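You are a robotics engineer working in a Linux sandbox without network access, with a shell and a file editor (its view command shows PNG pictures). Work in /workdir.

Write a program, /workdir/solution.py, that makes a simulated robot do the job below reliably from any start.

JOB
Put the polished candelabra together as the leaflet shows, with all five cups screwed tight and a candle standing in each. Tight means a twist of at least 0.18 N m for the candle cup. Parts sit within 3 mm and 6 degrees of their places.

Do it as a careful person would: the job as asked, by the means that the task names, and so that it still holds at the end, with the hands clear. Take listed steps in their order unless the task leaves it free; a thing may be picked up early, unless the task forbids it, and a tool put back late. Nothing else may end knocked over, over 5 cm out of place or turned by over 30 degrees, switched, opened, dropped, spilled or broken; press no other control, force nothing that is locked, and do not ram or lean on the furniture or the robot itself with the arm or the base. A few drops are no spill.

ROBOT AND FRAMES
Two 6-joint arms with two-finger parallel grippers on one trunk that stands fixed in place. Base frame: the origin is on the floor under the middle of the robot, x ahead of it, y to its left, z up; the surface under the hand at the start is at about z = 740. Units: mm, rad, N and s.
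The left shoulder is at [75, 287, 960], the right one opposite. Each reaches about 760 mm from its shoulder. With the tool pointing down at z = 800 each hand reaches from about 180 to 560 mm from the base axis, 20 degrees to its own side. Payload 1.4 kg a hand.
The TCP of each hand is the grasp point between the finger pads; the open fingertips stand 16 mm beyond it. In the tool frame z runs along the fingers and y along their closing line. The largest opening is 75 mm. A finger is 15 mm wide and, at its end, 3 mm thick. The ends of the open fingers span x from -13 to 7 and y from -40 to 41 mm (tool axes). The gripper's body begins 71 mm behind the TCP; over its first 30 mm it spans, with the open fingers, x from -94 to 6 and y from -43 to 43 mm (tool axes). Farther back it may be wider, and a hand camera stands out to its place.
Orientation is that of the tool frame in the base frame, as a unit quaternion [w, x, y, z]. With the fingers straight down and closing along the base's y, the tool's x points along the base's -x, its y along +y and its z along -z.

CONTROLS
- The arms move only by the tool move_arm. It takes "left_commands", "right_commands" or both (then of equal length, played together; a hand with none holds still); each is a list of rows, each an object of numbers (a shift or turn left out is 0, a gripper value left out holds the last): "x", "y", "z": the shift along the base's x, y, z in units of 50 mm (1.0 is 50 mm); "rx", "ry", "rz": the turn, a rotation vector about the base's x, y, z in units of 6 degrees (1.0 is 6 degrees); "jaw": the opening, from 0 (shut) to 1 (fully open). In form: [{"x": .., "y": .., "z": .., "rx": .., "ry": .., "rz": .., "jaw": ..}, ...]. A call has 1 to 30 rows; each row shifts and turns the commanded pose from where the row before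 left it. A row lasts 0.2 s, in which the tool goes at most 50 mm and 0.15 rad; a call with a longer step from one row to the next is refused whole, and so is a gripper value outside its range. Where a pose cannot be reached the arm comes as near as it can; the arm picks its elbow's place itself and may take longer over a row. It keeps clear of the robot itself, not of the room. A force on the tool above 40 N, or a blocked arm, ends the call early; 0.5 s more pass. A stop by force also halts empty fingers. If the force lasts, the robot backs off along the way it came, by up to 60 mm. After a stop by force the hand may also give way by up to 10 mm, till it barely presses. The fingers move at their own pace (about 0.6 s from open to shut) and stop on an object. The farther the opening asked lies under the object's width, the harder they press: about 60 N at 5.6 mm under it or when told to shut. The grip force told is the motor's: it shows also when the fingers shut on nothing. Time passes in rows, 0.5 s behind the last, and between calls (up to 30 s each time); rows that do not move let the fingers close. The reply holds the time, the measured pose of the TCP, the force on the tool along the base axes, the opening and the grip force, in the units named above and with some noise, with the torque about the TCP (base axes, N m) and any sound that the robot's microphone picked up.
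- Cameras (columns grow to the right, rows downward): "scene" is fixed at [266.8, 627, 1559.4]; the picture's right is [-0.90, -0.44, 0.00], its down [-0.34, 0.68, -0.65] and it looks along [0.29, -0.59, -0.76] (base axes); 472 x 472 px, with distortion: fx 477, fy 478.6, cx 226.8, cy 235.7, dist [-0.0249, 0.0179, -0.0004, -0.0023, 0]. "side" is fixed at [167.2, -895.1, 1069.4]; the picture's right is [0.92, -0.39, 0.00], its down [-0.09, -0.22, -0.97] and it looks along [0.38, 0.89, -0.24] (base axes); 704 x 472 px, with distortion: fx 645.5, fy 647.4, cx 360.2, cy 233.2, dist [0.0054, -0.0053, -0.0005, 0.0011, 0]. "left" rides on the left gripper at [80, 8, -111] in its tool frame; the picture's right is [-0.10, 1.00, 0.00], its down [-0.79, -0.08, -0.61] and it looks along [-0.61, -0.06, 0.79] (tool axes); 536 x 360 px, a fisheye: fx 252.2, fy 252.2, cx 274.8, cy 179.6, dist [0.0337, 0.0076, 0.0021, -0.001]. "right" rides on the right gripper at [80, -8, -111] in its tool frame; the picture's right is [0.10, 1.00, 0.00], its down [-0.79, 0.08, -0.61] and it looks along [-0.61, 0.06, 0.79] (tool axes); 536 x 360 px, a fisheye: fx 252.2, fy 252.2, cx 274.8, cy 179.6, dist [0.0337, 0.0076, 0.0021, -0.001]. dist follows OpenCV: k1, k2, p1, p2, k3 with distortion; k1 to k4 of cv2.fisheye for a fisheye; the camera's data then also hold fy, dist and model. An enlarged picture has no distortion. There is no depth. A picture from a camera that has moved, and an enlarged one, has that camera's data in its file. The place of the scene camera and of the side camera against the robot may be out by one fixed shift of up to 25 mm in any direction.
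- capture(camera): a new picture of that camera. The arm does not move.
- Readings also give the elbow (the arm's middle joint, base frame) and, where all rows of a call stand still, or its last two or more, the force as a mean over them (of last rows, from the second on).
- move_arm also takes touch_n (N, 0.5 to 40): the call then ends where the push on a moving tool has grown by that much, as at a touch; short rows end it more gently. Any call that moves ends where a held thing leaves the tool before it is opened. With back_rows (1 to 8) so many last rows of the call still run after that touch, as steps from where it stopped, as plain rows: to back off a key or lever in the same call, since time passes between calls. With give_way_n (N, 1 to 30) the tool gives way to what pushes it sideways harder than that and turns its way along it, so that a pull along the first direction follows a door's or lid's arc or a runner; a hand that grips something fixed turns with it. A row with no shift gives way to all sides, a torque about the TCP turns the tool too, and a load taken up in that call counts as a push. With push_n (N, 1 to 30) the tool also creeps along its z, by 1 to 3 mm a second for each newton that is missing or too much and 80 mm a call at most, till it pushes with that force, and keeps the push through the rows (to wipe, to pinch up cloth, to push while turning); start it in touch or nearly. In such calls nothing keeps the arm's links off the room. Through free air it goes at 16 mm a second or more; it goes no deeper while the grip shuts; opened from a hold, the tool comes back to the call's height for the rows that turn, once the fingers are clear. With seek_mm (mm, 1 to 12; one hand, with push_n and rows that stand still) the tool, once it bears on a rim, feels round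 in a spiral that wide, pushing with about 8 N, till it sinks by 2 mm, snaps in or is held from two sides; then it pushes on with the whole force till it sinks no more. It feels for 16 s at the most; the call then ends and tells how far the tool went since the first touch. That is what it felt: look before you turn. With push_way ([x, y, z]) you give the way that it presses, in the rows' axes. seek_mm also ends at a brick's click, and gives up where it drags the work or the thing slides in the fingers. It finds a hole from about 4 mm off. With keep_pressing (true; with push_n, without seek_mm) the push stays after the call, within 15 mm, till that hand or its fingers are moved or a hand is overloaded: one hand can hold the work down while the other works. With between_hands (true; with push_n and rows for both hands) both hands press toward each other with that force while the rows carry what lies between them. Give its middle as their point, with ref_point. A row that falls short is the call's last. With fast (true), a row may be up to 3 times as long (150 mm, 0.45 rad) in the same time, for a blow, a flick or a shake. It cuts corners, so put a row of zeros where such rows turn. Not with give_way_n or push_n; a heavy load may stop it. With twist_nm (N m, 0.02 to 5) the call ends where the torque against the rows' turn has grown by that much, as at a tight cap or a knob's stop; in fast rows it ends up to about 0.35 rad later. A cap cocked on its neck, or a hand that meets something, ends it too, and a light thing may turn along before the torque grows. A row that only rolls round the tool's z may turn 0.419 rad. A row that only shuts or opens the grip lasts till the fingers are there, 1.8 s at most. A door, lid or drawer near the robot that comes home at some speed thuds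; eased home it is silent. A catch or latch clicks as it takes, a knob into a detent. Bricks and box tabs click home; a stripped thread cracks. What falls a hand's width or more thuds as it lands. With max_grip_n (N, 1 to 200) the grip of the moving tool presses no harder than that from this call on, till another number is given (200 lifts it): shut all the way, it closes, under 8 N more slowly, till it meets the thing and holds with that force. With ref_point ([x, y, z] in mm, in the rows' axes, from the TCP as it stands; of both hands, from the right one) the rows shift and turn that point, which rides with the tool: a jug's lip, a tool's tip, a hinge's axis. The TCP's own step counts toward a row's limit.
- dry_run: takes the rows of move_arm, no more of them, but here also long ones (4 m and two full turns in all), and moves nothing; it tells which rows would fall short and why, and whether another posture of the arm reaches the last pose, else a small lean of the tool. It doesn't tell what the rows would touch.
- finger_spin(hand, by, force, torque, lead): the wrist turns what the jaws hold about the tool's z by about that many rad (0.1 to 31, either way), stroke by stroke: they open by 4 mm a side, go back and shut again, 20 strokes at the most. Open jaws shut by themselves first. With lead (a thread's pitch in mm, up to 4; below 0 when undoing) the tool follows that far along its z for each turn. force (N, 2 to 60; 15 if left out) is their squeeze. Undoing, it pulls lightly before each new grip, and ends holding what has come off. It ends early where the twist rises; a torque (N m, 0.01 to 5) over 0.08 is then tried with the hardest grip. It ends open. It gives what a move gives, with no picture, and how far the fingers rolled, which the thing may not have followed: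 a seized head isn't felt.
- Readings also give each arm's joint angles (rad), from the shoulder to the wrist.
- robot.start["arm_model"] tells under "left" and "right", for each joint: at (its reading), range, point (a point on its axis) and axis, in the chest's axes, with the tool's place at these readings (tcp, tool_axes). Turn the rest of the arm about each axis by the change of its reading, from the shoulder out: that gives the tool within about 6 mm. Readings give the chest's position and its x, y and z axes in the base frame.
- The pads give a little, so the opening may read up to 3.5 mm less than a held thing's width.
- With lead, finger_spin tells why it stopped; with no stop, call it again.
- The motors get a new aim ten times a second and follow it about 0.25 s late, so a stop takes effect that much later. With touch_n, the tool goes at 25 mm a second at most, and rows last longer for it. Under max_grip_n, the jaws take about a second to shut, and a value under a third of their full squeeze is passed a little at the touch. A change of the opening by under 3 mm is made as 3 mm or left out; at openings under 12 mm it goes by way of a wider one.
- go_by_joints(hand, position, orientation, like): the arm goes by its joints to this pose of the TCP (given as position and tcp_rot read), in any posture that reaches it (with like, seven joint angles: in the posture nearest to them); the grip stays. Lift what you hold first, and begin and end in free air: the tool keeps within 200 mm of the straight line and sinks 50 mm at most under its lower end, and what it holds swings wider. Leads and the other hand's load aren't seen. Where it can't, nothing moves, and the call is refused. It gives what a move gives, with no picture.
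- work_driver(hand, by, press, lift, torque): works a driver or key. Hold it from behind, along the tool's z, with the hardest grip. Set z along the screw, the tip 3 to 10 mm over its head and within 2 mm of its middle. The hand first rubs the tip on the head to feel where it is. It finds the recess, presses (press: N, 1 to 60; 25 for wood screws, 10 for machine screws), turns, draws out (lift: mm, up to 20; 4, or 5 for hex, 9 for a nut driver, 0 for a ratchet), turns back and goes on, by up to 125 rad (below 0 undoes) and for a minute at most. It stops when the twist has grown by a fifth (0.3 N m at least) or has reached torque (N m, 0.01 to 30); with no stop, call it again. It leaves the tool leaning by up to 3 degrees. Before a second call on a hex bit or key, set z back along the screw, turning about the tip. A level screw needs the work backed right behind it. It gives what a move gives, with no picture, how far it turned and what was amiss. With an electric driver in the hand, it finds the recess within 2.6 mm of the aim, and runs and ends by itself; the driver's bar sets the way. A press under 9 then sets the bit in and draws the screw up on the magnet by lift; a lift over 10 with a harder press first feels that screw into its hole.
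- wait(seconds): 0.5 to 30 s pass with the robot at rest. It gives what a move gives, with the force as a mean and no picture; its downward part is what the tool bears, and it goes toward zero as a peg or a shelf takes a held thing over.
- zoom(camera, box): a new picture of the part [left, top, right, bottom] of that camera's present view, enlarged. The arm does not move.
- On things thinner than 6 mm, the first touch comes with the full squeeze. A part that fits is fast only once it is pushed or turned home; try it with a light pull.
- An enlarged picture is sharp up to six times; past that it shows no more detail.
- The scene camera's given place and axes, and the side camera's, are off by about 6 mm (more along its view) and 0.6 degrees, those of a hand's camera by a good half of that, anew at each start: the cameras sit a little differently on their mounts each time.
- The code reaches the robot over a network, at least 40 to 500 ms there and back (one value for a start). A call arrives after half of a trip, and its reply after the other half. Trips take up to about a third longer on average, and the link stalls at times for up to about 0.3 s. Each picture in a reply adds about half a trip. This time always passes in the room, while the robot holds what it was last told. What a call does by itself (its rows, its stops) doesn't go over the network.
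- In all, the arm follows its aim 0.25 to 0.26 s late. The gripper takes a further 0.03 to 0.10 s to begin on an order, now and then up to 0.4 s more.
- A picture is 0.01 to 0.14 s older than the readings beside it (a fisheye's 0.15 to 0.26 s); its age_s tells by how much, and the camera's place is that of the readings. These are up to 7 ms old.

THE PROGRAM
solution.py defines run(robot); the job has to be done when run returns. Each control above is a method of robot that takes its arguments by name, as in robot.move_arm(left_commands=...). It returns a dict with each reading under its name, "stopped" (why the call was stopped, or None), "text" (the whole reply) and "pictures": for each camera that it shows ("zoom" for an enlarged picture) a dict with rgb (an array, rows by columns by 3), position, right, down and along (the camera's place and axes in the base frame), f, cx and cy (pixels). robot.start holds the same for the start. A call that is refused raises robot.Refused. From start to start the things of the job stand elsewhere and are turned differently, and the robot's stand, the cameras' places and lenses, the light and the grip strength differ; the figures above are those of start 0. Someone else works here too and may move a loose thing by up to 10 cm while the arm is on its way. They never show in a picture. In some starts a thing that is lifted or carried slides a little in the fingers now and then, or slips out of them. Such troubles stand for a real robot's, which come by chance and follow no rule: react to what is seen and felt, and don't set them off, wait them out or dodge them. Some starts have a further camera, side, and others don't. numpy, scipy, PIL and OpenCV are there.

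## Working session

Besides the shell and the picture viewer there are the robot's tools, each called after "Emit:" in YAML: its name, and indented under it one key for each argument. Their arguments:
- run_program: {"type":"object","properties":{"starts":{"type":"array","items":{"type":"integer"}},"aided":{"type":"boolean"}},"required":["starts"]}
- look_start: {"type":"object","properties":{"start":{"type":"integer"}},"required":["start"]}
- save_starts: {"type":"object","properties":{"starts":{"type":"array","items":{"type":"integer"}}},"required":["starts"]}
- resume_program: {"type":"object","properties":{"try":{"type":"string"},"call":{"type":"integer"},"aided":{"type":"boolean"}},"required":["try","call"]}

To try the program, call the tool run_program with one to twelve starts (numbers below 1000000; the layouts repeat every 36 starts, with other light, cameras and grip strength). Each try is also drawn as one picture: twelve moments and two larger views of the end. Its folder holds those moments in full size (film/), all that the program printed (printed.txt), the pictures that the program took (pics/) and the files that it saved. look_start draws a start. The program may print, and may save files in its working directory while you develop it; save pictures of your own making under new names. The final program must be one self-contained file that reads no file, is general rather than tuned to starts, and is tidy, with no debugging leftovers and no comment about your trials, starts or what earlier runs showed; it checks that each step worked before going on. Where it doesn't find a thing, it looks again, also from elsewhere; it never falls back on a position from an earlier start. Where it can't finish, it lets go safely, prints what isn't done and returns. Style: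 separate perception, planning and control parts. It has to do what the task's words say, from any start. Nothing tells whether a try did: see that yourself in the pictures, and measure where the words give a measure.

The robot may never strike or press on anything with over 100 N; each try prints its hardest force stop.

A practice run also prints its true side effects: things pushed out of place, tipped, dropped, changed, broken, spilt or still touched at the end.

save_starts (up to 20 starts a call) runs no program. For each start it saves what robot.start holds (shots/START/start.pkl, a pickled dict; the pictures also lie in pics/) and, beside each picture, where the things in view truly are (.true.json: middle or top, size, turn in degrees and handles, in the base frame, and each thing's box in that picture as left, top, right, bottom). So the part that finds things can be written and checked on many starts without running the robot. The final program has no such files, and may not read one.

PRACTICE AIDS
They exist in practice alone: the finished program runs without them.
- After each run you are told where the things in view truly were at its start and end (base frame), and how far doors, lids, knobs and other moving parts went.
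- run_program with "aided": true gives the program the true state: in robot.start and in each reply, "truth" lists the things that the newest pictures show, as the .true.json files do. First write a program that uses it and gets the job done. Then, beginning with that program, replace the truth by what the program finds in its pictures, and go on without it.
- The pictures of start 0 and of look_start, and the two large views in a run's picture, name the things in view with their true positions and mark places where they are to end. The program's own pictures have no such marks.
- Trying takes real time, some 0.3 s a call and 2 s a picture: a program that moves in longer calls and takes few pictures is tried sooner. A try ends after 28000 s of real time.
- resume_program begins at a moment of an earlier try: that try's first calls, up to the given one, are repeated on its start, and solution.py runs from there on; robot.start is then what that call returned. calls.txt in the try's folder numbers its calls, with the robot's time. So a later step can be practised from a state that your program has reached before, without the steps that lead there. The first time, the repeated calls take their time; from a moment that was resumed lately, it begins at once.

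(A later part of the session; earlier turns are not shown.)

```bash
cd /workdir; sed -n 401,770p dev/src/c_perception.py
```

```text
        bent = joints + e[:6] + np.r_[(self.PLAY + e[14]) * self.flank_at(joints),
                                      e[11:14] * self.sag_arms(joints), 0, 0]
        T = self.chain.links(bent)[0] @ inverse(self.chain.links(joints)[0]) @ read
        T = shifted(turned_about(T, self.chain.root, np.r_[e[9:11], 0]), e[6:9])
        return twisted(T, e[-6:])

    def read_for(self, true, joints):
        """The reading, and the joints, at which the hand truly has this pose."""
        read = twisted(true, twist_between(self.world(), self.read))
        for _ in range(3):
            joints = self.chain.solve(read, joints)[0]
            read = twisted(read, twist_between(self.true_of(read, joints), true))
        return read, joints

    def world(self):
        if self.true is None:
            self.true = self.true_of(self.read, self.joints)
        return self.true

    def at(self):
        return self.world()[:3, 3]

    def jacobian(self, point):
        by_joints = self.chain.jacobian(self.joints + self.errors[:6])[1]
        by_footing = lever(self.at() - self.chain.root)[:, :5]
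        own = np.c_[by_joints, by_footing, by_joints[:, 1:4] * self.sag_arms(self.joints),
                    by_joints[:, 0] * self.flank, np.eye(6)]
        J = np.zeros((6, len(self.belief.cov)))
        J[:, self.index] = lever(point - self.at()) @ own
        return J

    def nudge(self, errors):
        self.errors += errors
        self.true = None


class Fit:
    """Lays the outlines of some things on the edges of one picture.

    The unknowns y are independent and of unit variance; spread @ y gives each thing's twist
    against the camera.
    """

    def __init__(self, belief, camera, view, things, screens):
        self.view, self.things, self.screens = view, things, screens
        view.pose = camera.world()
        self.poses = [thing.world() for thing in things]
        self.random = np.random.default_rng(0)
        relative = np.vstack([t.jacobian(t.at()) - camera.jacobian(t.at()) for t in things])
        cov = relative @ belief.cov @ relative.T + block_diag(*map(self.shape_error, things))
        size = np.tile([1, 1, 1, 50, 50, 50], len(things))
        values, vectors = np.linalg.eigh(cov * size * size[:, None])
        vectors, values = vectors[:, values > 1e-4], values[values > 1e-4]
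        self.spread = vectors * np.sqrt(values) / size[:, None]
        self.gain = belief.cov @ relative.T @ (vectors / np.sqrt(values) * size[:, None])
        self.y, self.cov = np.zeros(len(values)), np.eye(len(values))
        self.scores, self.counts = np.zeros(len(things)), np.zeros(len(things))
        self.score = self.exposed = 0.0

    def shape_error(self, thing):
        """What slightly wrong sizes and blurred edges may do to a thing's apparent pose."""
        line = thing.centre() - self.view.pose[:3, 3]
        pixel = 1 / self.view.scale_at(thing.centre())
        depth = (0.03 + 0.15 * pixel) / thing.shape.radius
        return block_diag(np.eye(3) * (0.03 + 0.1 * pixel) ** 2 + np.outer(line, line) * depth ** 2,
                          np.eye(3) * (1.5 * depth) ** 2)

    def moved(self, y):
        return [twisted(T, t) for T, t in zip(self.poses, (self.spread @ y).reshape(-1, 6))]

    def outlines(self, y):
        """Visible outline points: pixels, normals, pixels per unknown, and the thing of each."""
        view, eye = self.view, self.view.pose[:3, 3]
        placed = [(thing.shape, T) for thing, T in zip(self.things, self.moved(y))]
        points, tangents, owners = [], [], []
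        for k, (shape, T) in enumerate(placed):
            step = max(0.6, 4 / view.scale_at(to_world(T, shape.centre)))
            p, t = shape.outline(to_local(T, eye), step)
            points.append(to_world(T, p))
            tangents.append(t @ T[:3, :3].T)
            owners.append(np.full(len(p), k))
        points, tangents, owners = np.vstack(points), np.vstack(tangents), np.concatenate(owners)
        seen = np.flatnonzero(view.shows(view.project(points)))
        left = []
        for shape, T in placed + self.screens:
            if len(seen):
                seen = seen[~shape.hides(to_local(T, points[seen]), to_local(T, eye))]
            left.append(len(seen))
        self.exposed = left[-1] / max(left[len(placed) - 1], 1)
        seen = seen[::len(seen) // 1200 + 1]
        points, tangents, owners = points[seen], tangents[seen], owners[seen]
        motion = view.motion(points)
        normals = unit(np.einsum("nij,nj->ni", motion, tangents))[:, ::-1] * [1, -1]
        arms = points - np.array([T[:3, 3] for _, T in placed])[owners]
        motion = np.concatenate([motion, np.cross(arms[:, None], motion)], 2)
        motion = motion @ self.spread.reshape(len(placed), 6, -1)[owners]
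        return view.project(points), normals, motion, owners

    def first_guesses(self):
        """Where the whole outline may lie; searched in the picture if that is very unsure."""
        pixels, normals, motion, _ = self.outlines(self.y)
        if len(pixels) < 15:
            return []
        whole = motion.mean(0)
        reach = 3 * np.linalg.norm(whole, 2)
        if reach < 12:
            return [(self.y, self.cov)]
        size = np.linalg.det(np.cov(pixels.T)) ** 0.25
        shrink = int(np.clip(round(min(reach / 12, size / 14)), 1, 5))
        gain = whole.T @ np.linalg.inv(whole @ whole.T + np.eye(2) * (1.5 * shrink) ** 2)
        return [(gain @ shift, self.cov - gain @ whole)
                for shift in self.view.best_shifts(pixels, normals, min(reach, 250), shrink)]

    def refine(self, y, doubt):
        """One round: find the edges near the outline, then the unknowns that most agree with."""
        pixels, normals, motion, owners = self.outlines(y)
        if len(pixels) < 15:
            return None
        J = np.einsum("ni,nij->nj", normals, motion)
        reach = np.clip(2.5 * np.percentile(np.sqrt(((J @ doubt) * J).sum(1)), 85), 4, 30)
        offsets, strengths = self.view.edges_along(pixels, normals, reach)
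        fine = max(0.7, reach / 14)
        coarse = max(fine, reach / 5)
        weight = min(0.2, 50 / len(J))

        def agreement(steps, width):
            return strengths * np.exp(-0.5 * ((offsets - (steps @ J.T)[..., None]) / width) ** 2)

        draws = self.random.normal(size=(500, len(y))) * self.random.uniform(0.3, 1.2, (500, 1))
        draws = draws @ np.linalg.cholesky(doubt + 1e-10 * np.eye(len(y))).T
        grid = np.arange(-reach - 4 * coarse, reach + 4 * coarse, coarse / 2)
        table = (strengths[:, None]
                 * np.exp(-0.5 * ((grid[:, None] - offsets[:, None]) / coarse) ** 2)).max(2)
        cells = np.clip(np.round((draws @ J.T - grid[0]) / (coarse / 2)), 0, len(grid) - 1)
        rank = np.argsort(-table[np.arange(len(J)), cells.astype(int)].sum(1))
        steps = np.vstack([np.zeros(len(y)), draws[rank[:9]]])
        for width in np.r_[np.geomspace(coarse, fine, 6), fine, fine]:
            shares = agreement(steps, width)
            shares *= weight / width ** 2 / (shares.sum(2, keepdims=True) + 0.15)
            info = J.T @ (shares.sum(2)[..., None] * J) + np.eye(len(y))
            steps = np.linalg.solve(info, ((shares * offsets).sum(2) @ J - y)[..., None])[..., 0]
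        hits = agreement(steps, 1.3 * fine).max(2)
        k = np.argmax(3 * weight * hits.sum(1) - 0.5 * ((y + steps) ** 2).sum(1))
        return y + steps[k], np.linalg.inv(info[k]), hits[k], owners

    def solve(self, guesses=None):
        for y, doubt in self.first_guesses() if guesses is None else guesses:
            for widen in (25, 9, 4):
                result = self.refine(y, doubt)
                if result is None:
                    break
                y, cov, hits, owners = result
                doubt = np.linalg.inv(np.linalg.inv(cov) / widen + np.eye(len(y)))
            if result is not None and hits.mean() > self.score:
                self.y, self.cov, self.score = y, cov, hits.mean()
                self.counts = np.bincount(owners, minlength=len(self.things))
                self.scores = (np.bincount(owners, hits, len(self.things))
                               / np.maximum(self.counts, 1))
        return self

    def solve_near(self, within):
        """Solve, searching only about so many mm round the present estimate."""
        size = np.tile([1, 1, 1, 50, 50, 50], len(self.things))[:, None]
        moved = np.abs(self.spread * size).max(0)
        return self.solve([(self.y, np.diag(np.minimum(1, within / moved) ** 2))])

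    def shows(self, *things):
        """Whether enough of these things' outlines is in view and lies on edges."""
        k = [self.things.index(thing) for thing in things]
        return self.counts[k].sum() >= 12 and np.average(self.scores[k], 0, self.counts[k]) > 0.42

    def largest_shift(self):
        return np.abs((self.spread @ self.y).reshape(-1, 6) * [1, 1, 1, 100, 100, 100]).max()

    def commit(self, belief):
        belief.correct(self.gain @ self.y)
        belief.cov -= self.gain @ (np.eye(len(self.y)) - self.cov) @ self.gain.T
        belief.cov = (belief.cov + belief.cov.T) / 2


class Camera(Frame):
    def __init__(self, belief, name, picture, tool=None):
        self.name, self.lens = name, View(picture)
        if tool:
            local, sigma = inverse(tool.read) @ self.lens.pose, [3.5] * 3 + [0.007] * 3
        else:
            local, sigma = self.lens.pose, [14] * 3 + [0.012] * 3
        super().__init__(belief, tool, local, sigma)

    def box_around(self, points, margin):
        """The square of this camera's picture that holds the points, or None if it misses them."""
        self.lens.pose = self.world()
        pixels = self.lens.project(points)
        pixels = pixels[self.lens.shows(pixels)]
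        if len(pixels) < min(0.3 * len(points), 200):
            return None
        middle = (pixels.min(0) + pixels.max(0)) / 2
        half = np.ptp(pixels, axis=0).max() / 2 + margin * self.lens.scale_at(points.mean(0))
        half = np.clip(half, 42, self.lens.size.min() / 2 - 1)
        middle = np.clip(middle, half, self.lens.size - half)
        return [int(v) for v in np.r_[middle - half, middle + half]]


class Scene:
    """What is known of the room, and the means to look at it."""

    GOOD, SURE, CERTAIN = 0.38, 0.5, 0.57

    def __init__(self, link, belief, hands):
        self.link, self.belief, self.hands = link, belief, hands
        self.cameras = {name: Camera(belief, name, picture,
                                     hands[name].frame if name in hands else None)
                        for name, picture in link.start["pictures"].items()}
        self.fixed = [camera for name, camera in self.cameras.items() if name not in hands]
        self.things = []

    def add(self, kind, parent, local, sigma):
        self.things.append(Thing(self.belief, kind, parent, local, sigma))
        return self.things[-1]

    def known(self):
        return [thing for thing in self.things if not thing.lost and not thing.base().lost]

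    def family(self, root):
        """A thing and all that rests on it."""
        return [root] + [t for child in self.things if child.parent is root
                         for t in self.family(child)]

    def level(self, points):
        """The height of the table, or of the tray, under some points."""
        height = np.full(points.shape[:-1], TABLE)
        for tray in self.things:
            if tray.kind == "tray":
                local = to_local(tray.world(), points)
                height += TRAY_TOP * (np.abs(local[..., :2]) < TRAY_HALF).all(-1)
        return height

    def grid(self, low, high, step):
        """Places on the table and the tray."""
        xs, ys = (np.arange(a, b, step) for a, b in zip(low, high))
        grid = np.stack(np.meshgrid(xs, ys, [TABLE], indexing="ij"), -1)[:, :, 0]
        grid[..., 2] = self.level(grid)
        return grid

    def screens(self, camera, but):
        """All that may stand between a camera and what it looks at."""
        screens = [(t.shape, t.world()) for t in self.known() if t not in but]
        for name, hand in self.hands.items():
            if hand.fingers not in but:
                screens += hand.shapes(with_camera=name != camera.name)
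        return screens

    def picture(self, camera, points=None, margin=5.0):
        """A new picture, enlarged round the points if there are any; None if it misses them."""
        if points is None:
            return View(self.link.call("capture", camera=camera.name)["pictures"][camera.name])
        region = camera.box_around(points, margin)
        if region is None:
            return None
        return View(self.link.call("zoom", camera=camera.name, box=region)["pictures"]["zoom"])

    def overview(self, camera, area):
        """A new picture of an area of the table, or None if the camera does not show it."""
        if camera in self.fixed:
            return self.picture(camera, self.grid(*area, 30).reshape(-1, 3), 30)
        return self.picture(camera)

    def fit(self, camera, view, things):
        screens = self.screens(camera, things) + [(STAND, pose())]
        return Fit(self.belief, camera, view, things, screens)

    def accept(self, camera, fit):
        """Take a fit into the estimate. After a big change it is done again from there."""
        if fit.largest_shift() > 4:
            self.belief.correct(fit.gain @ fit.y)
            fit = self.fit(camera, fit.view, fit.things).solve_near(1.5)
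        fit.commit(self.belief)
        return fit

    def observe(self, camera, view, things, slack=None):
        """Fit things to a picture and learn from it. Gives the fit, or None if they aren't there.

        slack tells for some frames how far they may have slipped unseen. That they did is
        believed only if it makes the picture fit clearly better.
        """
        if view is None:
            return None
        fit, cov = self.fit(camera, view, things).solve(), self.belief.cov
        if slack:
            self.belief.cov = cov.copy()
            for frame, sigma in slack.items():
                frame.loosen(sigma)
            slipped = self.fit(camera, view, things).solve()
            if slipped.score > max(fit.score + (0.04 if things[1:] else 0.08), self.SURE):
                fit = slipped
            else:
                self.belief.cov = cov
        return self.accept(camera, fit) if fit.score > self.GOOD else None

    def doubt(self, a, b, point):
        """Covariance of the twist of one frame against another, about a point."""
        J = a.jacobian(point) - b.jacobian(point)
        return J @ self.belief.cov @ J.T

    def look(self, camera, things, points=None, slack=None):
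        """Zoom in on things, or on some points of them, and fit them."""
        if points is None:
            points = np.vstack([thing.cloud() for thing in things])
        margin = 3 + 5 * bool(slack) + 2.5 * max(np.sqrt(np.linalg.eigvalsh(
            self.doubt(thing, camera, points.mean(0))[:3, :3])[-1]) for thing in things[:3])
        return self.observe(camera, self.picture(camera, points, margin), things, slack)

    def see(self, camera, thing, slack):
        """Whether a thing is where it is believed to be, give or take the slack."""
        fit = self.look(camera, self.family(thing), slack={thing: slack})
        return fit is not None and fit.score > 0.45

    def hidden(self, camera, thing):
        """Whether other things keep a camera from showing a thing."""
        fit = self.fit(camera, camera.lens, [thing])
        fit.outlines(fit.y)
        return fit.exposed < 0.3

    def search(self, camera, view, area):
        view.pose = camera.world()
        return Search(view, self.screens(camera, []), self.grid(*area, Search.STEP))

    def lay(self, thing, T, across, askew=False):
        """Believe that a thing lies loose at about this pose, across mm to either side."""
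        if askew or T[2, 2] < 0.9999 or abs(T[2, 3] - self.level(T[:3, 3])) > 0.1:
            sigma = sigmas(across, 2.0, 0.1, 0.2)
        else:
            sigma = sigmas(across, 0.02, 0.0002, 0.2 * (thing.kind in ("cross", "tray")))
        thing.attach(None, T, sigma)

    def identify(self, camera, thing, poses, again=False):
        """Look closely at each pose proposed for a lost thing; take the best, if it is there.

        A thing that is searched for again may have fallen, so it may also lean on something.
        """
        least, across = (self.CERTAIN, 8) if again else (self.SURE, 40)
        before, found = thing.world(), []

        def fitted(T, view, askew):
            self.lay(thing, T, across, askew)
            return self.fit(camera, view, self.family(thing)).solve_near(2.5)

        for T in poses:
            view = self.picture(camera, to_world(T, thing.shape.cloud), 12)
            for askew in (False, True)[:1 + again] if view else ():
                fit = fitted(T, view, askew)
                score = fit.score - 0.06 * askew
                if (score > least and fit.counts.sum() > 60 and fit.exposed > 0.5
                        and np.linalg.norm((fit.spread @ fit.y)[:3]) < 2 * across):
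                    found.append(((score - 0.45) * fit.counts.sum(), T, view, askew))
                T = fit.moved(fit.y)[0]
        thing.lost = not found
        if found:
            self.accept(camera, fitted(*max(found, key=lambda option: option[0])[1:]))
        else:
            self.lay(thing, before, 40)


def likeliest(candidates):
    """The poses of those candidates whose worth comes near the best."""
    best = max((worth for worth, _ in candidates), default=0.0)
    return [T for worth, T in candidates if worth > 0.7 * best]
```

```bash
cd /workdir; cat dev/src/d_planning.py
```

```text
# ======================================================================================
# Planning: reach, clearance, grasps and paths
# ======================================================================================

MOVING_JOINTS = [0, 1, 3, 4, 5, 6]
FAR_SIDE = 740.0
FINGERTIP = 16.0


class Chain:
    """The kinematics of one arm."""

    def __init__(self, start, side):
        model, chest = start["arm_model"][side], np.array(start["chest position"])
        self.zero = np.array(model["at"])[MOVING_JOINTS]
        self.limits = np.array(model["range"])[MOVING_JOINTS]
        self.points = np.array(model["point"])[MOVING_JOINTS] + chest
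        self.axes = unit(np.array(model["axis"])[MOVING_JOINTS])
        self.skews = np.array([skew(axis) for axis in self.axes])
        axes = Rotation.from_matrix(np.array(model["tool_axes"]).T).as_matrix()
        self.tool = pose(axes, np.array(model["tcp"]) + chest)
        self.root = self.points[0]

    def links(self, joints):
        """The tool's pose, and a point and the direction of each joint's axis."""
        angles = (joints - self.zero)[:, None, None]
        turns = (np.eye(3) + np.sin(angles) * self.skews
                 + (1 - np.cos(angles)) * (self.skews @ self.skews))
        R, t = np.eye(3), np.zeros(3)
        points, axes = np.empty((6, 3)), np.empty((6, 3))
        for k in range(6):
            points[k], axes[k] = R @ self.points[k] + t, R @ self.axes[k]
            R = R @ turns[k]
            t = points[k] - R @ self.points[k]
        return pose(R, t) @ self.tool, points, axes

    def jacobian(self, joints):
        T, points, axes = self.links(joints)
        return T, np.vstack([np.cross(axes, T[:3, 3] - points).T, axes.T])

    def solve(self, goal, joints):
        """The joints for a pose, found from those given, and by how much they miss it."""
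        size = np.array([1, 1, 1, 200, 200, 200])
        for _ in range(16):
            T, J = self.jacobian(joints)
            miss, J = twist_between(T, goal) * size, J * size[:, None]
            if np.linalg.norm(miss) < 0.02:
                break
            step = np.linalg.solve(J.T @ J + 9 * np.eye(6), J.T @ miss)
            joints = joints + step * min(1, 0.6 / np.abs(step).max())
            joints[2] = max(joints[2], 0.25)
        joints = np.r_[joints[:5], wrap(joints[5])]
        return joints, np.linalg.norm(miss)

    def ease(self, joints):
        """How far, in rad, the arm is from a joint's end or from being stretched out."""
        return min((joints - self.limits[:, 0]).min(), (self.limits[:, 1] - joints).min(),
                   (joints[2] - 0.4) / 2)

    def bearing(self, point):
        return heading(point - self.root)

    def yaw(self, T):
        """The yaw of a tool's pose, counted the way round that the wrist can turn."""
        bearing = self.bearing(T[:3, 3])
        return bearing + wrap(tool_yaw(T) - bearing)

    def blend(self, A, B, share):
        """A pose part way from A to B."""
        swing = (self.yaw(B) - self.yaw(A)) * UP
        lean = turn_vector(turn(-swing) @ B[:3, :3] @ A[:3, :3].T)
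        return pose(turn(share * swing) @ turn(share * lean) @ A[:3, :3],
                    A[:3, 3] + share * (B[:3, 3] - A[:3, 3]))

    def between(self, A, B, step):
        """Poses after A, up to and with B."""
        twist = twist_between(A, B)
        angle = max(abs(self.yaw(B) - self.yaw(A)), np.linalg.norm(twist[3:]))
        count = int(max(np.linalg.norm(twist[:3]), 120 * angle) / step) + 1
        return [self.blend(A, B, (k + 1) / count) for k in range(count)]


def reach(hand, poses):
    """The least ease of an arm over some true poses; negative if one is out of reach."""
    frame, least = hand.frame, np.inf
    joints, read, true = frame.joints, frame.read, frame.world()
    for T in poses:
        for _ in range(2):
            read = twisted(T, twist_between(true, read))
            joints, miss = frame.chain.solve(read, joints)
            if miss > 1:
                return -1.0
            true = frame.true_of(read, joints)
        least = min(least, frame.chain.ease(joints))
        if least < 0:
            break
    return least


def by_distance(hands, point):
    return sorted(hands, key=lambda hand: np.linalg.norm(point - hand.frame.chain.root))


class Obstacles:
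    """The table, the robot's stand and shoulders, and all things but one with what rests on it."""

    def __init__(self, scene, but=None):
        self.level = scene.level
        self.shoulders = np.array([hand.frame.chain.root[:2] for hand in scene.hands.values()])
        apart = scene.family(but) if but else []
        self.points = np.vstack([thing.cloud() for thing in scene.things if thing not in apart]
                                + [np.zeros((1, 3))])
        self.load = np.vstack([thing.cloud()[::3] for thing in apart] + [np.zeros((0, 3))])
        self.tree = cKDTree(self.points)

    def room(self, points):
        stand = np.maximum(points[:, 0] - STAND_FRONT, points[:, 2] - STAND_TOP)
        shoulder = np.linalg.norm(points[:, None, :2] - self.shoulders, axis=2) - SHOULDER_RADIUS
        return min((points[:, 2] - self.level(points)).min(), stand.min(), shoulder.min(),
                   FAR_SIDE - points[:, 0].max())

    def to_points(self, points):
        return min(self.room(points), self.tree.query(points, distance_upper_bound=40)[0].min())

    def to_hand(self, T, width, tips=True):
        """Distance from a gripper. Without tips, the fingers' ends may come down to the table."""
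        blocks = [(block, 0) for block in PALM_BLOCKS + CAMERA_BLOCKS]
        blocks += [(block, side * width / 2) for side in (1, -1) for block in FINGER_BLOCKS[side]]
        corners = np.vstack([block.cloud + [0, y, 0] for block, y in blocks])
        least = self.room(to_world(T, corners if tips else corners[corners[:, 2] < 0]))
        local = to_local(T, self.points)
        local = local[(np.abs(local - [5, 0, -110]) < [135, 90, 155]).all(1)]
        if len(local):
            least = min(least, *(block.distance(local - [0, y, 0]).min() for block, y in blocks))
        return least

    def around(self, hand, T, width):
        """Distance from a hand, and from what it holds, if the tool were at this pose."""
        gap = self.to_hand(T, width)
        if hand.held:
            gap = min(gap, self.to_points(to_world(T @ inverse(hand.pose()), self.load)))
        return gap


def ways_between(chain, start, goal):
    """Ways over two via poses, best first: short ones that do not travel below their higher end."""
    low, high = sorted((start[2, 3], goal[2, 3]))
    ways = [[start, goal]]
    for shares in ((0, 1), (0, 0.6), (0.4, 1), (0.3, 0.7)):
        vias = [chain.blend(start, goal, share) for share in shares]
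        for height in [high, *(low + np.arange(0, 241, 20))]:
            for aside in (0, -60, -120, 60):
                ways.append([start] + [
                    shifted(T, max(0, height - T[2, 3]) * UP
                            + (0 < share < 1) * aside * flat(chain.bearing(T[:3, 3])))
                    for T, share in zip(vias, shares)] + [goal])

    def cost(way):
        places = np.array([T[:3, 3] for T in way])
        legs, depths = np.diff(places, axis=0), np.maximum(high - places[:, 2], 0)
        return (np.linalg.norm(legs, axis=1).sum()
                + np.linalg.norm(legs[:, :2], axis=1) @ (depths[1:] + depths[:-1]) / 150)

    return sorted(ways, key=cost)


def route(hand, goal, width, obstacles):
    """Poses that take a hand, and what it holds, to a goal on a clear way; None if none is."""
    chain, start = hand.frame.chain, hand.pose()
    ends = [(T[:3, 3], obstacles.around(hand, T, width) - 1.5) for T in (start, goal)]

    def clear(T, margin):
        near_ends = [gap + 0.15 * np.linalg.norm(T[:3, 3] - end) for end, gap in ends]
        return obstacles.around(hand, T, width) > min(margin, *near_ends)

    ways = ways_between(chain, start, goal)
    for margin in (14, 5, 1):
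        for way in ways:
            legs = [leg for leg in zip(way, way[1:]) if not np.allclose(*leg)]
            poses = [T for A, B in legs for T in chain.between(A, B, 15)]
            if (reach(hand, way[1:-1]) > 0.02
                    and all(clear(T, margin) for T in poses[1::2] + poses[::2])
                    and reach(hand, poses[::3]) > 0.01):
                return [T for A, B in legs for T in chain.between(A, B, 30)]
    return None


def vantage(hand, point, aside, obstacles):
    """A pose from which a hand's camera looks down on a point, swung aside by an angle."""
    for pitch in np.arange(0, 46, 15) * DEG:
        for distance in (190, 240, 290):
            R = tool_axes(hand.frame.chain.bearing(point) + aside, pitch)
            T = pose(R, point - distance * R[:, 2])
            if reach(hand, [T]) > 0.08 and obstacles.around(hand, T, FULL_OPEN) > 20:
                return T
    return None


def kept_above(T, level):
    """A tool's pose, raised if need be so that the fingertips stay just above a level."""
    lowest = to_world(T, [(7, 0, FINGERTIP), (-5.5, 0, FINGERTIP)])[:, 2].min()
    return shifted(T, max(0, level + 1.5 - lowest) * UP)


class Grip:
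    """How one kind of thing is taken.

    tip: where on its axis the fingers end; pitches: the tool's leans that suit it, the best
    first; width, force: of the hold; lift: how far up it is free of what it stands in;
    hover: how far up the fingers are clear of it; sag: how far its weight bends the arm down.
    If it has fallen over, it is taken at its waist and swung by an angle after which it comes
    to rest a quarter turn on.
    """

    def __init__(self, tip, pitches, width, force, lift, hover, sag=1, waist=None, swing=82):
        self.tip, self.pitches, self.sag = tip, np.array(pitches) * DEG, sag
        self.width, self.force, self.lift, self.hover = width, force, lift, hover
        self.waist, self.swing = waist, swing * DEG
        self.opening = min(FULL_OPEN, max(width + 16, 36))

    def tool(self, place, yaw, pitch, level=TABLE):
        """The tool's pose on a thing that has this pose, with the fingers above a level."""
        R = tool_axes(yaw, pitch)
        if is_upright(place):
            T = pose(R, place[:3, 3] + self.tip * UP - FINGERTIP * R[:, 2])
        else:
            T = pose(R, to_world(place, self.waist * UP) - FINGERTIP / 2 * R[:, 2])
        return kept_above(T, level)


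# Collar and baluster need a negative pitch, so that the rod passes in front of the palm.
GRIPS = {
    "foot": Grip(98, (25, 35, 45, 55), 7.5, 60, 8, 65, sag=7),
    "collar": Grip(3, (-13,), 35.5, 25, 15, 35, waist=5),
    "baluster": Grip(6, (-12,), 40, 30, 15, 50, waist=21, swing=90),
    "cross": Grip(27, (15, 25, 35, 45), 29, 50, 15, 35, sag=3),
    "sleeve": Grip(8, (0, 15, 30), 22.5, 20, 15, 42, waist=19),
    "pan": Grip(0, (20, 30, 40), 48, 15, 16, 30),
    "cup": Grip(16, (15, 25), 27, 25, 15, 35, waist=23),
    "candle": Grip(52, (25, 35, 45), 21, 14, 22, 50, waist=46, swing=90),
}
WRIST_YAWS = np.array(sorted(np.arange(-105, 106, 10) * DEG, key=abs))
QUARTERS = np.arange(4) * np.pi / 2


class Seat:
    """Where a thing belongs on its bearer.

    It meets its pin or hole entry mm above that, and goes down without turning to rest mm above.
    """

    def __init__(self, kind, bearer, place, entry, rest=0.0):
        self.kind, self.bearer, self.place = kind, bearer, np.array(place, float)
        self.entry, self.rest = entry, rest
        self.thing = None

    def point(self, height=0.0):
        return to_world(self.bearer.world(), self.place + height * UP)

    def offset(self, thing):
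        return to_local(self.bearer.world(), thing.at()) - self.place

    def filled(self):
        return self.thing is not None and self.thing.parent is self.bearer

    def fill(self, height):
        """From now on its thing counts as resting on this seat, so many mm short of home."""
        yaw = heading(self.thing.world()[:3, 0] @ self.bearer.world()[:3, :3])
        self.thing.attach(self.bearer, pose(turn(yaw * UP), self.place + height * UP),
                          sigmas(0.3, 0.4, 0.006, 0.03 * (self.kind == "cross")))

    def bears(self, within):
        """Whether its thing is believed to sit upright on this seat, give or take so many mm."""
        offset = self.offset(self.thing)
        return (max(np.linalg.norm(offset[:2]), abs(offset[2])) < within
                and angle_between(self.thing.axis(), UP) < 5 * DEG)

    def gap(self):
        """How far its thing has yet to be screwed down."""
        return np.clip(self.offset(self.thing)[2], 0, 1.3 * self.rest)

    def landings(self, thing):
        """The poses in which a thing may end if it falls from right above this seat."""
        R = turn(heading(thing.world()[:3, 0]) * UP)
        heights = {self.rest, self.entry, max(self.rest, self.entry - ROD_THREAD)}
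        return [pose(R, self.point(height)) for height in sorted(heights)]


def best_yaw(hand, grip, place, pitch, rise, obstacles, yaws=None, tried=()):
    """How well at best a hand goes up and down over a thing's place, and with which yaw."""
    bearing, level = hand.frame.chain.bearing(place[:3, 3]), obstacles.level(place[:3, 3])
    options = []
    for yaw in bearing + WRIST_YAWS if yaws is None else yaws:
        T = grip.tool(place, yaw, pitch, level)
        poses = [shifted(T, height * UP) for height in (0, rise / 2, rise)]
        gap = min(obstacles.to_hand(T, grip.opening, tips=False) for T in poses)
        if gap > 1.5:
            failed = sum(abs(wrap(yaw - old)) < 0.6 for old in tried)
            askew = abs(T[:3, 1] @ place[:3, 2])
            cost = 0.15 * abs(wrap(yaw - bearing)) + 0.3 * failed + 3 * askew
            options.append((min(gap, 14) / 14 - cost, yaw, poses))
    best = (-np.inf, None)
    for worth, yaw, poses in sorted(options, key=lambda option: -option[0]):
        if worth > best[0]:
            ease = reach(hand, poses[::-2])
            worth -= 4 * max(0, 0.2 - ease)
            if ease > 0.03 and worth > best[0]:
                best = (worth, yaw)
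    return best


def plan_put(hand, seat, pitch, obstacles):
    """How well, and with which yaw, a hand lowers a thing onto a seat.

    The cross is held between two arms and put on with its arms aslant, clear of the stand.
    """
    return best_yaw(hand, GRIPS[seat.kind], pose(at=seat.point()), pitch, seat.entry + 18,
                    obstacles, QUARTERS if seat.kind == "cross" else None)


def plan_take(hands, place, seat, obstacles, tried=()):
    """The hand, pitch and yaw with which a standing thing is best taken for a seat, or None."""
    grip = GRIPS[seat.kind]
    yaws = heading(place[:3, 0]) + np.pi / 4 + QUARTERS if seat.kind == "cross" else None
    best, plan = -np.inf, None
    for far, hand in enumerate(by_distance(hands, place[:3, 3])):
        for rank, pitch in enumerate(grip.pitches):
            cost = 0.15 * rank + 0.3 * far
            if best > 0.9 - cost:
                break
            take, yaw = best_yaw(hand, grip, place, pitch, grip.hover, obstacles, yaws, tried)
            if take - cost > best:
                worth = min(take, plan_put(hand, seat, pitch, obstacles)[0]) - cost
                if worth > best:
                    best, plan = worth, (hand, pitch, yaw)
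    return plan


def free_spots(scene, near, work_spot, obstacles):
    """A few places on the table, clear of all things, the work and each other; nearest first."""
    spots = scene.grid((230, -450), (570, 450), 20).reshape(-1, 3)
    gaps = cKDTree(obstacles.points[:, :2]).query(spots[:, :2])[0]
    spots = spots[(spots[:, 2] == TABLE) & (gaps > 60)
                  & (np.linalg.norm(spots - work_spot, axis=1) > 180)]
    chosen = []
    for spot in spots[np.argsort(np.linalg.norm(spots - near, axis=1))]:
        if all(np.linalg.norm(spot - other) > 70 for other in chosen):
            chosen.append(spot)
    return chosen[:8]


def set_downs(hand, kind, hold, pitch, spots, obstacles):
    """The poses in which a hand, with this pitch, can put a thing down on one of the spots.

    hold is the thing's pose in the tool. If need be, it is let go a little above the table.
    """
    for drop, spot, swing in product((0, 4, 8), spots, WRIST_YAWS[::3]):
        R = tool_axes(hand.frame.chain.bearing(spot) + swing, pitch) @ hold[:3, :3]
        place = shifted(resting(kind, R), spot + drop * UP)
        low = place @ inverse(hold)
        high = shifted(low, 50 * UP)
        if (obstacles.tree.query(to_world(place, SHAPES[kind].cloud[::5]))[0].min() > 20
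                and obstacles.to_hand(low, FULL_OPEN, tips=False) > 5
                and obstacles.to_hand(high, FULL_OPEN) > 10 and reach(hand, [high, low]) > 0.1):
            yield place


def plan_aside(hand, spots, obstacles):
    """The pose in which a hand puts down what it holds, upright if it can; or None."""
    return next((place for pitch in (upright_pitch(hand.hold()), 0.0)
                 for place in set_downs(hand, hand.held.kind, hand.hold(), pitch, spots,
                                        obstacles)), None)


def moves(hands, kind, place, pitches, spots, obstacles, tried=()):
    """Ways to move a thing to one of the spots: a hand, its pitch and yaw, and the new pose.

    pitches are pairs, for taking and for setting down; a fallen thing is swung toward upright by
    their difference. The best way comes first.
    """
    grip, level, takes = GRIPS[kind], obstacles.level(place[:3, 3]), []
    for (far, hand), (rank, (first, last)) in product(enumerate(by_distance(hands, place[:3, 3])),
                                                      enumerate(pitches)):
        yaws = None
        if abs(place[2, 2]) < 0.7:
            yaws = [heading(place[:3, 2]) + spin for spin, way in ((0, 1), (np.pi, -1))
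                    if way * (last - first) >= 0]
        elif kind == "cross":
            yaws = heading(place[:3, 0]) + np.pi / 4 + QUARTERS
        worth, yaw = best_yaw(hand, grip, place, first, grip.hover, obstacles, yaws, tried)
        if yaw is not None:
            takes.append((worth - 0.1 * rank - 0.3 * far, hand, first, last, yaw))
    for _, hand, first, last, yaw in sorted(takes, key=lambda take: -take[0]):
        hold = inverse(grip.tool(place, yaw, first, level)) @ place
        for goal in set_downs(hand, kind, hold, last, spots, obstacles):
            yield hand, first, yaw, goal


def plan_rescue(hands, thing, seat, spots, obstacles):
    """A move that brings a thing nearer to standing on a spot where it can be taken for a seat.

    Without a seat, any of the spots will do.
    """
    kind, place, grip = thing.kind, thing.world(), GRIPS[thing.kind]
    swings = [(pitch, pitch - np.sign(pitch) * grip.swing)
              for pitch in np.array([50, -28, 44, -36]) * DEG]
    carries = [(pitch, pitch) for pitch in np.array([15, 0, 30, 45, -13]) * DEG]

    def swung(start, tried=()):
        return next(moves(hands, kind, start, swings, spots, obstacles, tried), None)

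    def carried(then):
        options = moves(hands, kind, place, carries, spots, obstacles, thing.tried)
        return next((move for move in islice(options, 24) if then(move[-1])), None)

    if is_upright(place):
        return carried(lambda goal: seat is None or plan_take(hands, goal, seat, obstacles))
    return (swung(place, thing.tried) or carried(swung)) if grip.waist else None


def plan_strokes(hand, seat, obstacles):
    """The pitch, and the widest span of yaws, with which a hand can turn a cup on its seat."""
    grip, best = GRIPS["cup"], (0.0, 0.0, 0.0)
    yaws = hand.frame.chain.bearing(seat.point()) + np.arange(-120, 121, 6) * DEG
    for pitch in grip.pitches:
        first = None
        for yaw in yaws:
            T = grip.tool(pose(at=seat.point()), yaw, pitch)
            if obstacles.to_hand(T, grip.opening) < 4 or reach(hand, [T]) < 0.08:
                first = None
            elif first is None:
                first = yaw
            elif yaw - first > best[2] - best[1]:
                best = (pitch, first, yaw)
        if best[2] - best[1] > np.pi:
            break
    return best


def work_spot(things, hands):
    """A place on the table, clear of these things, that both hands reach with fingers down."""
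    grid = np.mgrid[275:360:5.0, -120:160:5.0].reshape(2, -1).T
    berth = {"collar": 90, "baluster": 100, "sleeve": 130, "cross": 200, "cup": 140, "pan": 140,
             "candle": 140}
    margins = [np.linalg.norm(grid - t.at()[:2], axis=1) - berth[t.kind]
               for t in things if t.kind in berth]
    margins += [412 - np.linalg.norm(grid - hand.frame.chain.root[:2], axis=1) for hand in hands]
    margins.append(2 * (grid[:, 0] - 270))
    return np.r_[grid[np.min(margins, axis=0).argmax()], TABLE]
```

```bash
cd /workdir; cat dev/src/e_control.py
```

```text
# ======================================================================================
# Control: the link to the robot and the hands' moves
# ======================================================================================

STILL = np.zeros(6)


class Trouble(Exception):
    """A step did not work."""


class Hopeless(Trouble):
    """A step did not work, and trying it again will not help."""


def lose(thing, why):
    thing.lost = True
    raise Trouble(f"the {thing.kind} {why}")


class Link:
    """Passes calls to the robot and hands each new reading to the hands."""

    def __init__(self, robot):
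        self.robot, self.start, self.reading = robot, robot.start, robot.start
        self.hands = []

    def call(self, name, **arguments):
        try:
            reply = getattr(self.robot, name)(**arguments)
        except self.robot.Refused as refusal:
            raise Trouble(f"{name} was refused: {refusal}") from refusal
        if "left_position" in reply:
            self.reading = reply
            for hand in self.hands:
                hand.frame.update(*hand.readings())
        return reply


class Hand:
    """One arm and its gripper. All poses given to it are true poses, not readings."""

    def __init__(self, link, belief, side):
        self.link, self.side = link, side
        self.frame = ToolFrame(belief, Chain(link.start, side), *self.readings())
        self.fingers = Thing(belief, "fingers", self.frame, pose(),
                             [0.5, 0.15, 0.8, 0.004, 0.004, 0.002], OPEN_FINGERS)
        self.held = None
        link.hands.append(self)

    def value(self, name):
        return self.link.reading[f"{self.side}_{name}"]

    def readings(self):
        w, x, y, z = self.value("tcp_rot")
        return (pose(Rotation.from_quat([x, y, z, w]).as_matrix(), self.value("position")),
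                np.array(self.value("joint angles"))[MOVING_JOINTS])

    def pose(self):
        return self.frame.world()

    def yaw(self):
        return self.frame.chain.yaw(self.pose())

    def hold(self):
        """The held thing's pose in the tool frame."""
        return inverse(self.pose()) @ self.held.world()

    def shapes(self, with_camera=True):
        T, half = self.pose(), self.value("width") / 2
        shapes = [(FINGER_SHAPES[side], shifted(T, side * half * T[:3, 1])) for side in (1, -1)]
        return shapes + [(PALM_SHAPE, T)] + [(CAMERA_SHAPE, T)] * with_camera

    def play(self, rows, **options):
        return self.link.call("move_arm", **{f"{self.side}_commands": rows}, **options)["stopped"]

    def send(self, twists, jaw=None, **options):
        """Set the jaws, play one twist a row, and come to rest. Gives the reason of a stop."""
        rows = [dict(zip(("x", "y", "z", "rx", "ry", "rz"),
                         map(float, np.r_[t[:3] / 50, t[3:] / (6 * DEG)])))
                for t in [*twists, STILL, STILL]]
        rest = rows[-2:]
        if jaw is not None:
            rows.insert(0, {"jaw": float(np.clip(jaw / FULL_OPEN, 0, 1))})
        for k in range(0, len(rows), 30):
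            stop = self.play(rows[k:k + 30], **options)
            if stop:
                self.play(rest)
                return stop
        return None

    def move(self, *goals, step=35.0, jaw=None, **options):
        """Go through poses on straight lines, by at most step mm a row."""
        twists, here, joints = [], self.frame.read, self.frame.joints
        for goal in goals:
            read, joints = self.frame.read_for(goal, joints)
            twist = twist_between(here, read)
            way, angle = np.linalg.norm(twist[:3]), np.linalg.norm(twist[3:])
            count = int(max(way / step, angle / 0.148)) + 1
            twists += [twist / count] * count
            here = read
        if len(twists) > 1:
            twists = [twists[0] * 0.35, twists[0] * 0.65, *twists[1:-1],
                      twists[-1] * 0.65, twists[-1] * 0.35]
        return self.send(twists, jaw, **options)

    def miss(self, goal):
        """How far the hand is from a pose, in mm; its height counts half."""
        miss = twist_between(self.pose(), goal)
        return max(np.linalg.norm(miss[:2]), abs(miss[2]) / 2, 40 * np.linalg.norm(miss[3:]))

    def settle(self, goal, within, tries=4):
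        """Correct what the joints' friction leaves."""
        for _ in range(tries):
            if self.miss(goal) > within:
                self.move(goal)

    def lower(self, goal, step, force):
        """Go down to a pose, or till something bears. Friction can pass for that, so try twice."""
        for _ in range(2):
            if not self.move(goal, step=step, touch_n=force) or self.frame.at()[2] < goal[2, 3] + 3:
                break

    def arc(self, point, axis, angle):
        """Poses that turn the tool about an axis through a point."""
        count = int(abs(angle) / 0.135) + 1
        return [turned_about(self.pose(), point, axis * angle * (k + 1) / count)
                for k in range(count)]

    def open(self, width=FULL_OPEN):
        self.send([], jaw=width)

    def shut(self, force):
        self.send([], jaw=0, max_grip_n=force)

    def holds(self, kind):
        return abs(self.value("width") - GRIPS[kind].width) < 4.5

    def carrying(self, point, axis, yaw):
        """The tool's pose, with this yaw, that has the held thing at a point and along an axis."""
        T = self.held.world()
        R = turn_onto(T[:3, 2], axis)
        R = turn(wrap(yaw - tool_yaw(pose(R) @ self.pose())) * axis) @ R
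        return pose(R @ T[:3, :3], point) @ inverse(T) @ self.pose()


class Mover:
    """Gets the hands about. One hand at a time is busy; the other is parked."""

    PARKING = (250, 420, 950, 0, 0)

    def __init__(self, scene):
        self.scene, self.busy = scene, None

    @staticmethod
    def station(hand, x, y, z, yaw, pitch):
        """A pose given for the left hand, with angles in degrees; mirrored for the right one."""
        side = 1 if hand.side == "left" else -1
        return pose(tool_axes(side * yaw * DEG, pitch * DEG), (x, side * y, z))

    def travel(self, hand, goal, jaw=None):
        """Take a hand to a pose on a clear way."""
        if self.busy is not hand:
            self.park()
        self.busy = hand
        width = max(hand.value("width"), jaw or 0)
        way = route(hand, goal, width, Obstacles(self.scene, hand.held))
        if way is None:
            raise Trouble("there is no clear way")
        stop = hand.move(*way, jaw=jaw)
        self.check_hold(hand)
        if stop:
            raise Trouble(f"a move was {stop}")
        if hand.miss(goal) > 40:
            raise Trouble("the hand does not get to where it is sent")

    def park(self):
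        if self.busy:
            self.travel(self.busy, self.station(self.busy, *self.PARKING))
        self.busy = None

    def check_hold(self, hand):
        thing = hand.held
        if thing and not hand.holds(thing.kind):
            hand.held = None
            below = np.r_[thing.at()[:2], self.scene.level(thing.at())]
            self.scene.lay(thing, pose(turn(heading(thing.world()[:3, 0]) * UP), below), 40)
            lose(thing, "has slipped out of the fingers")

    def back_off(self):
        """After trouble: let go of what is not carried, and rise till the hand is clear."""
        hand = self.busy
        if hand is None:
            return
        if not hand.held:
            hand.open(max(hand.value("width") + 10, 40))
        obstacles, top = Obstacles(self.scene, hand.held), hand.pose()
        for rise in range(0, 180, 10):
            higher = shifted(hand.pose(), rise * UP)
            if reach(hand, [higher]) < 0.02:
                break
            top = higher
            if obstacles.around(hand, top, hand.value("width")) > 14:
                break
        hand.move(top, step=8)
```

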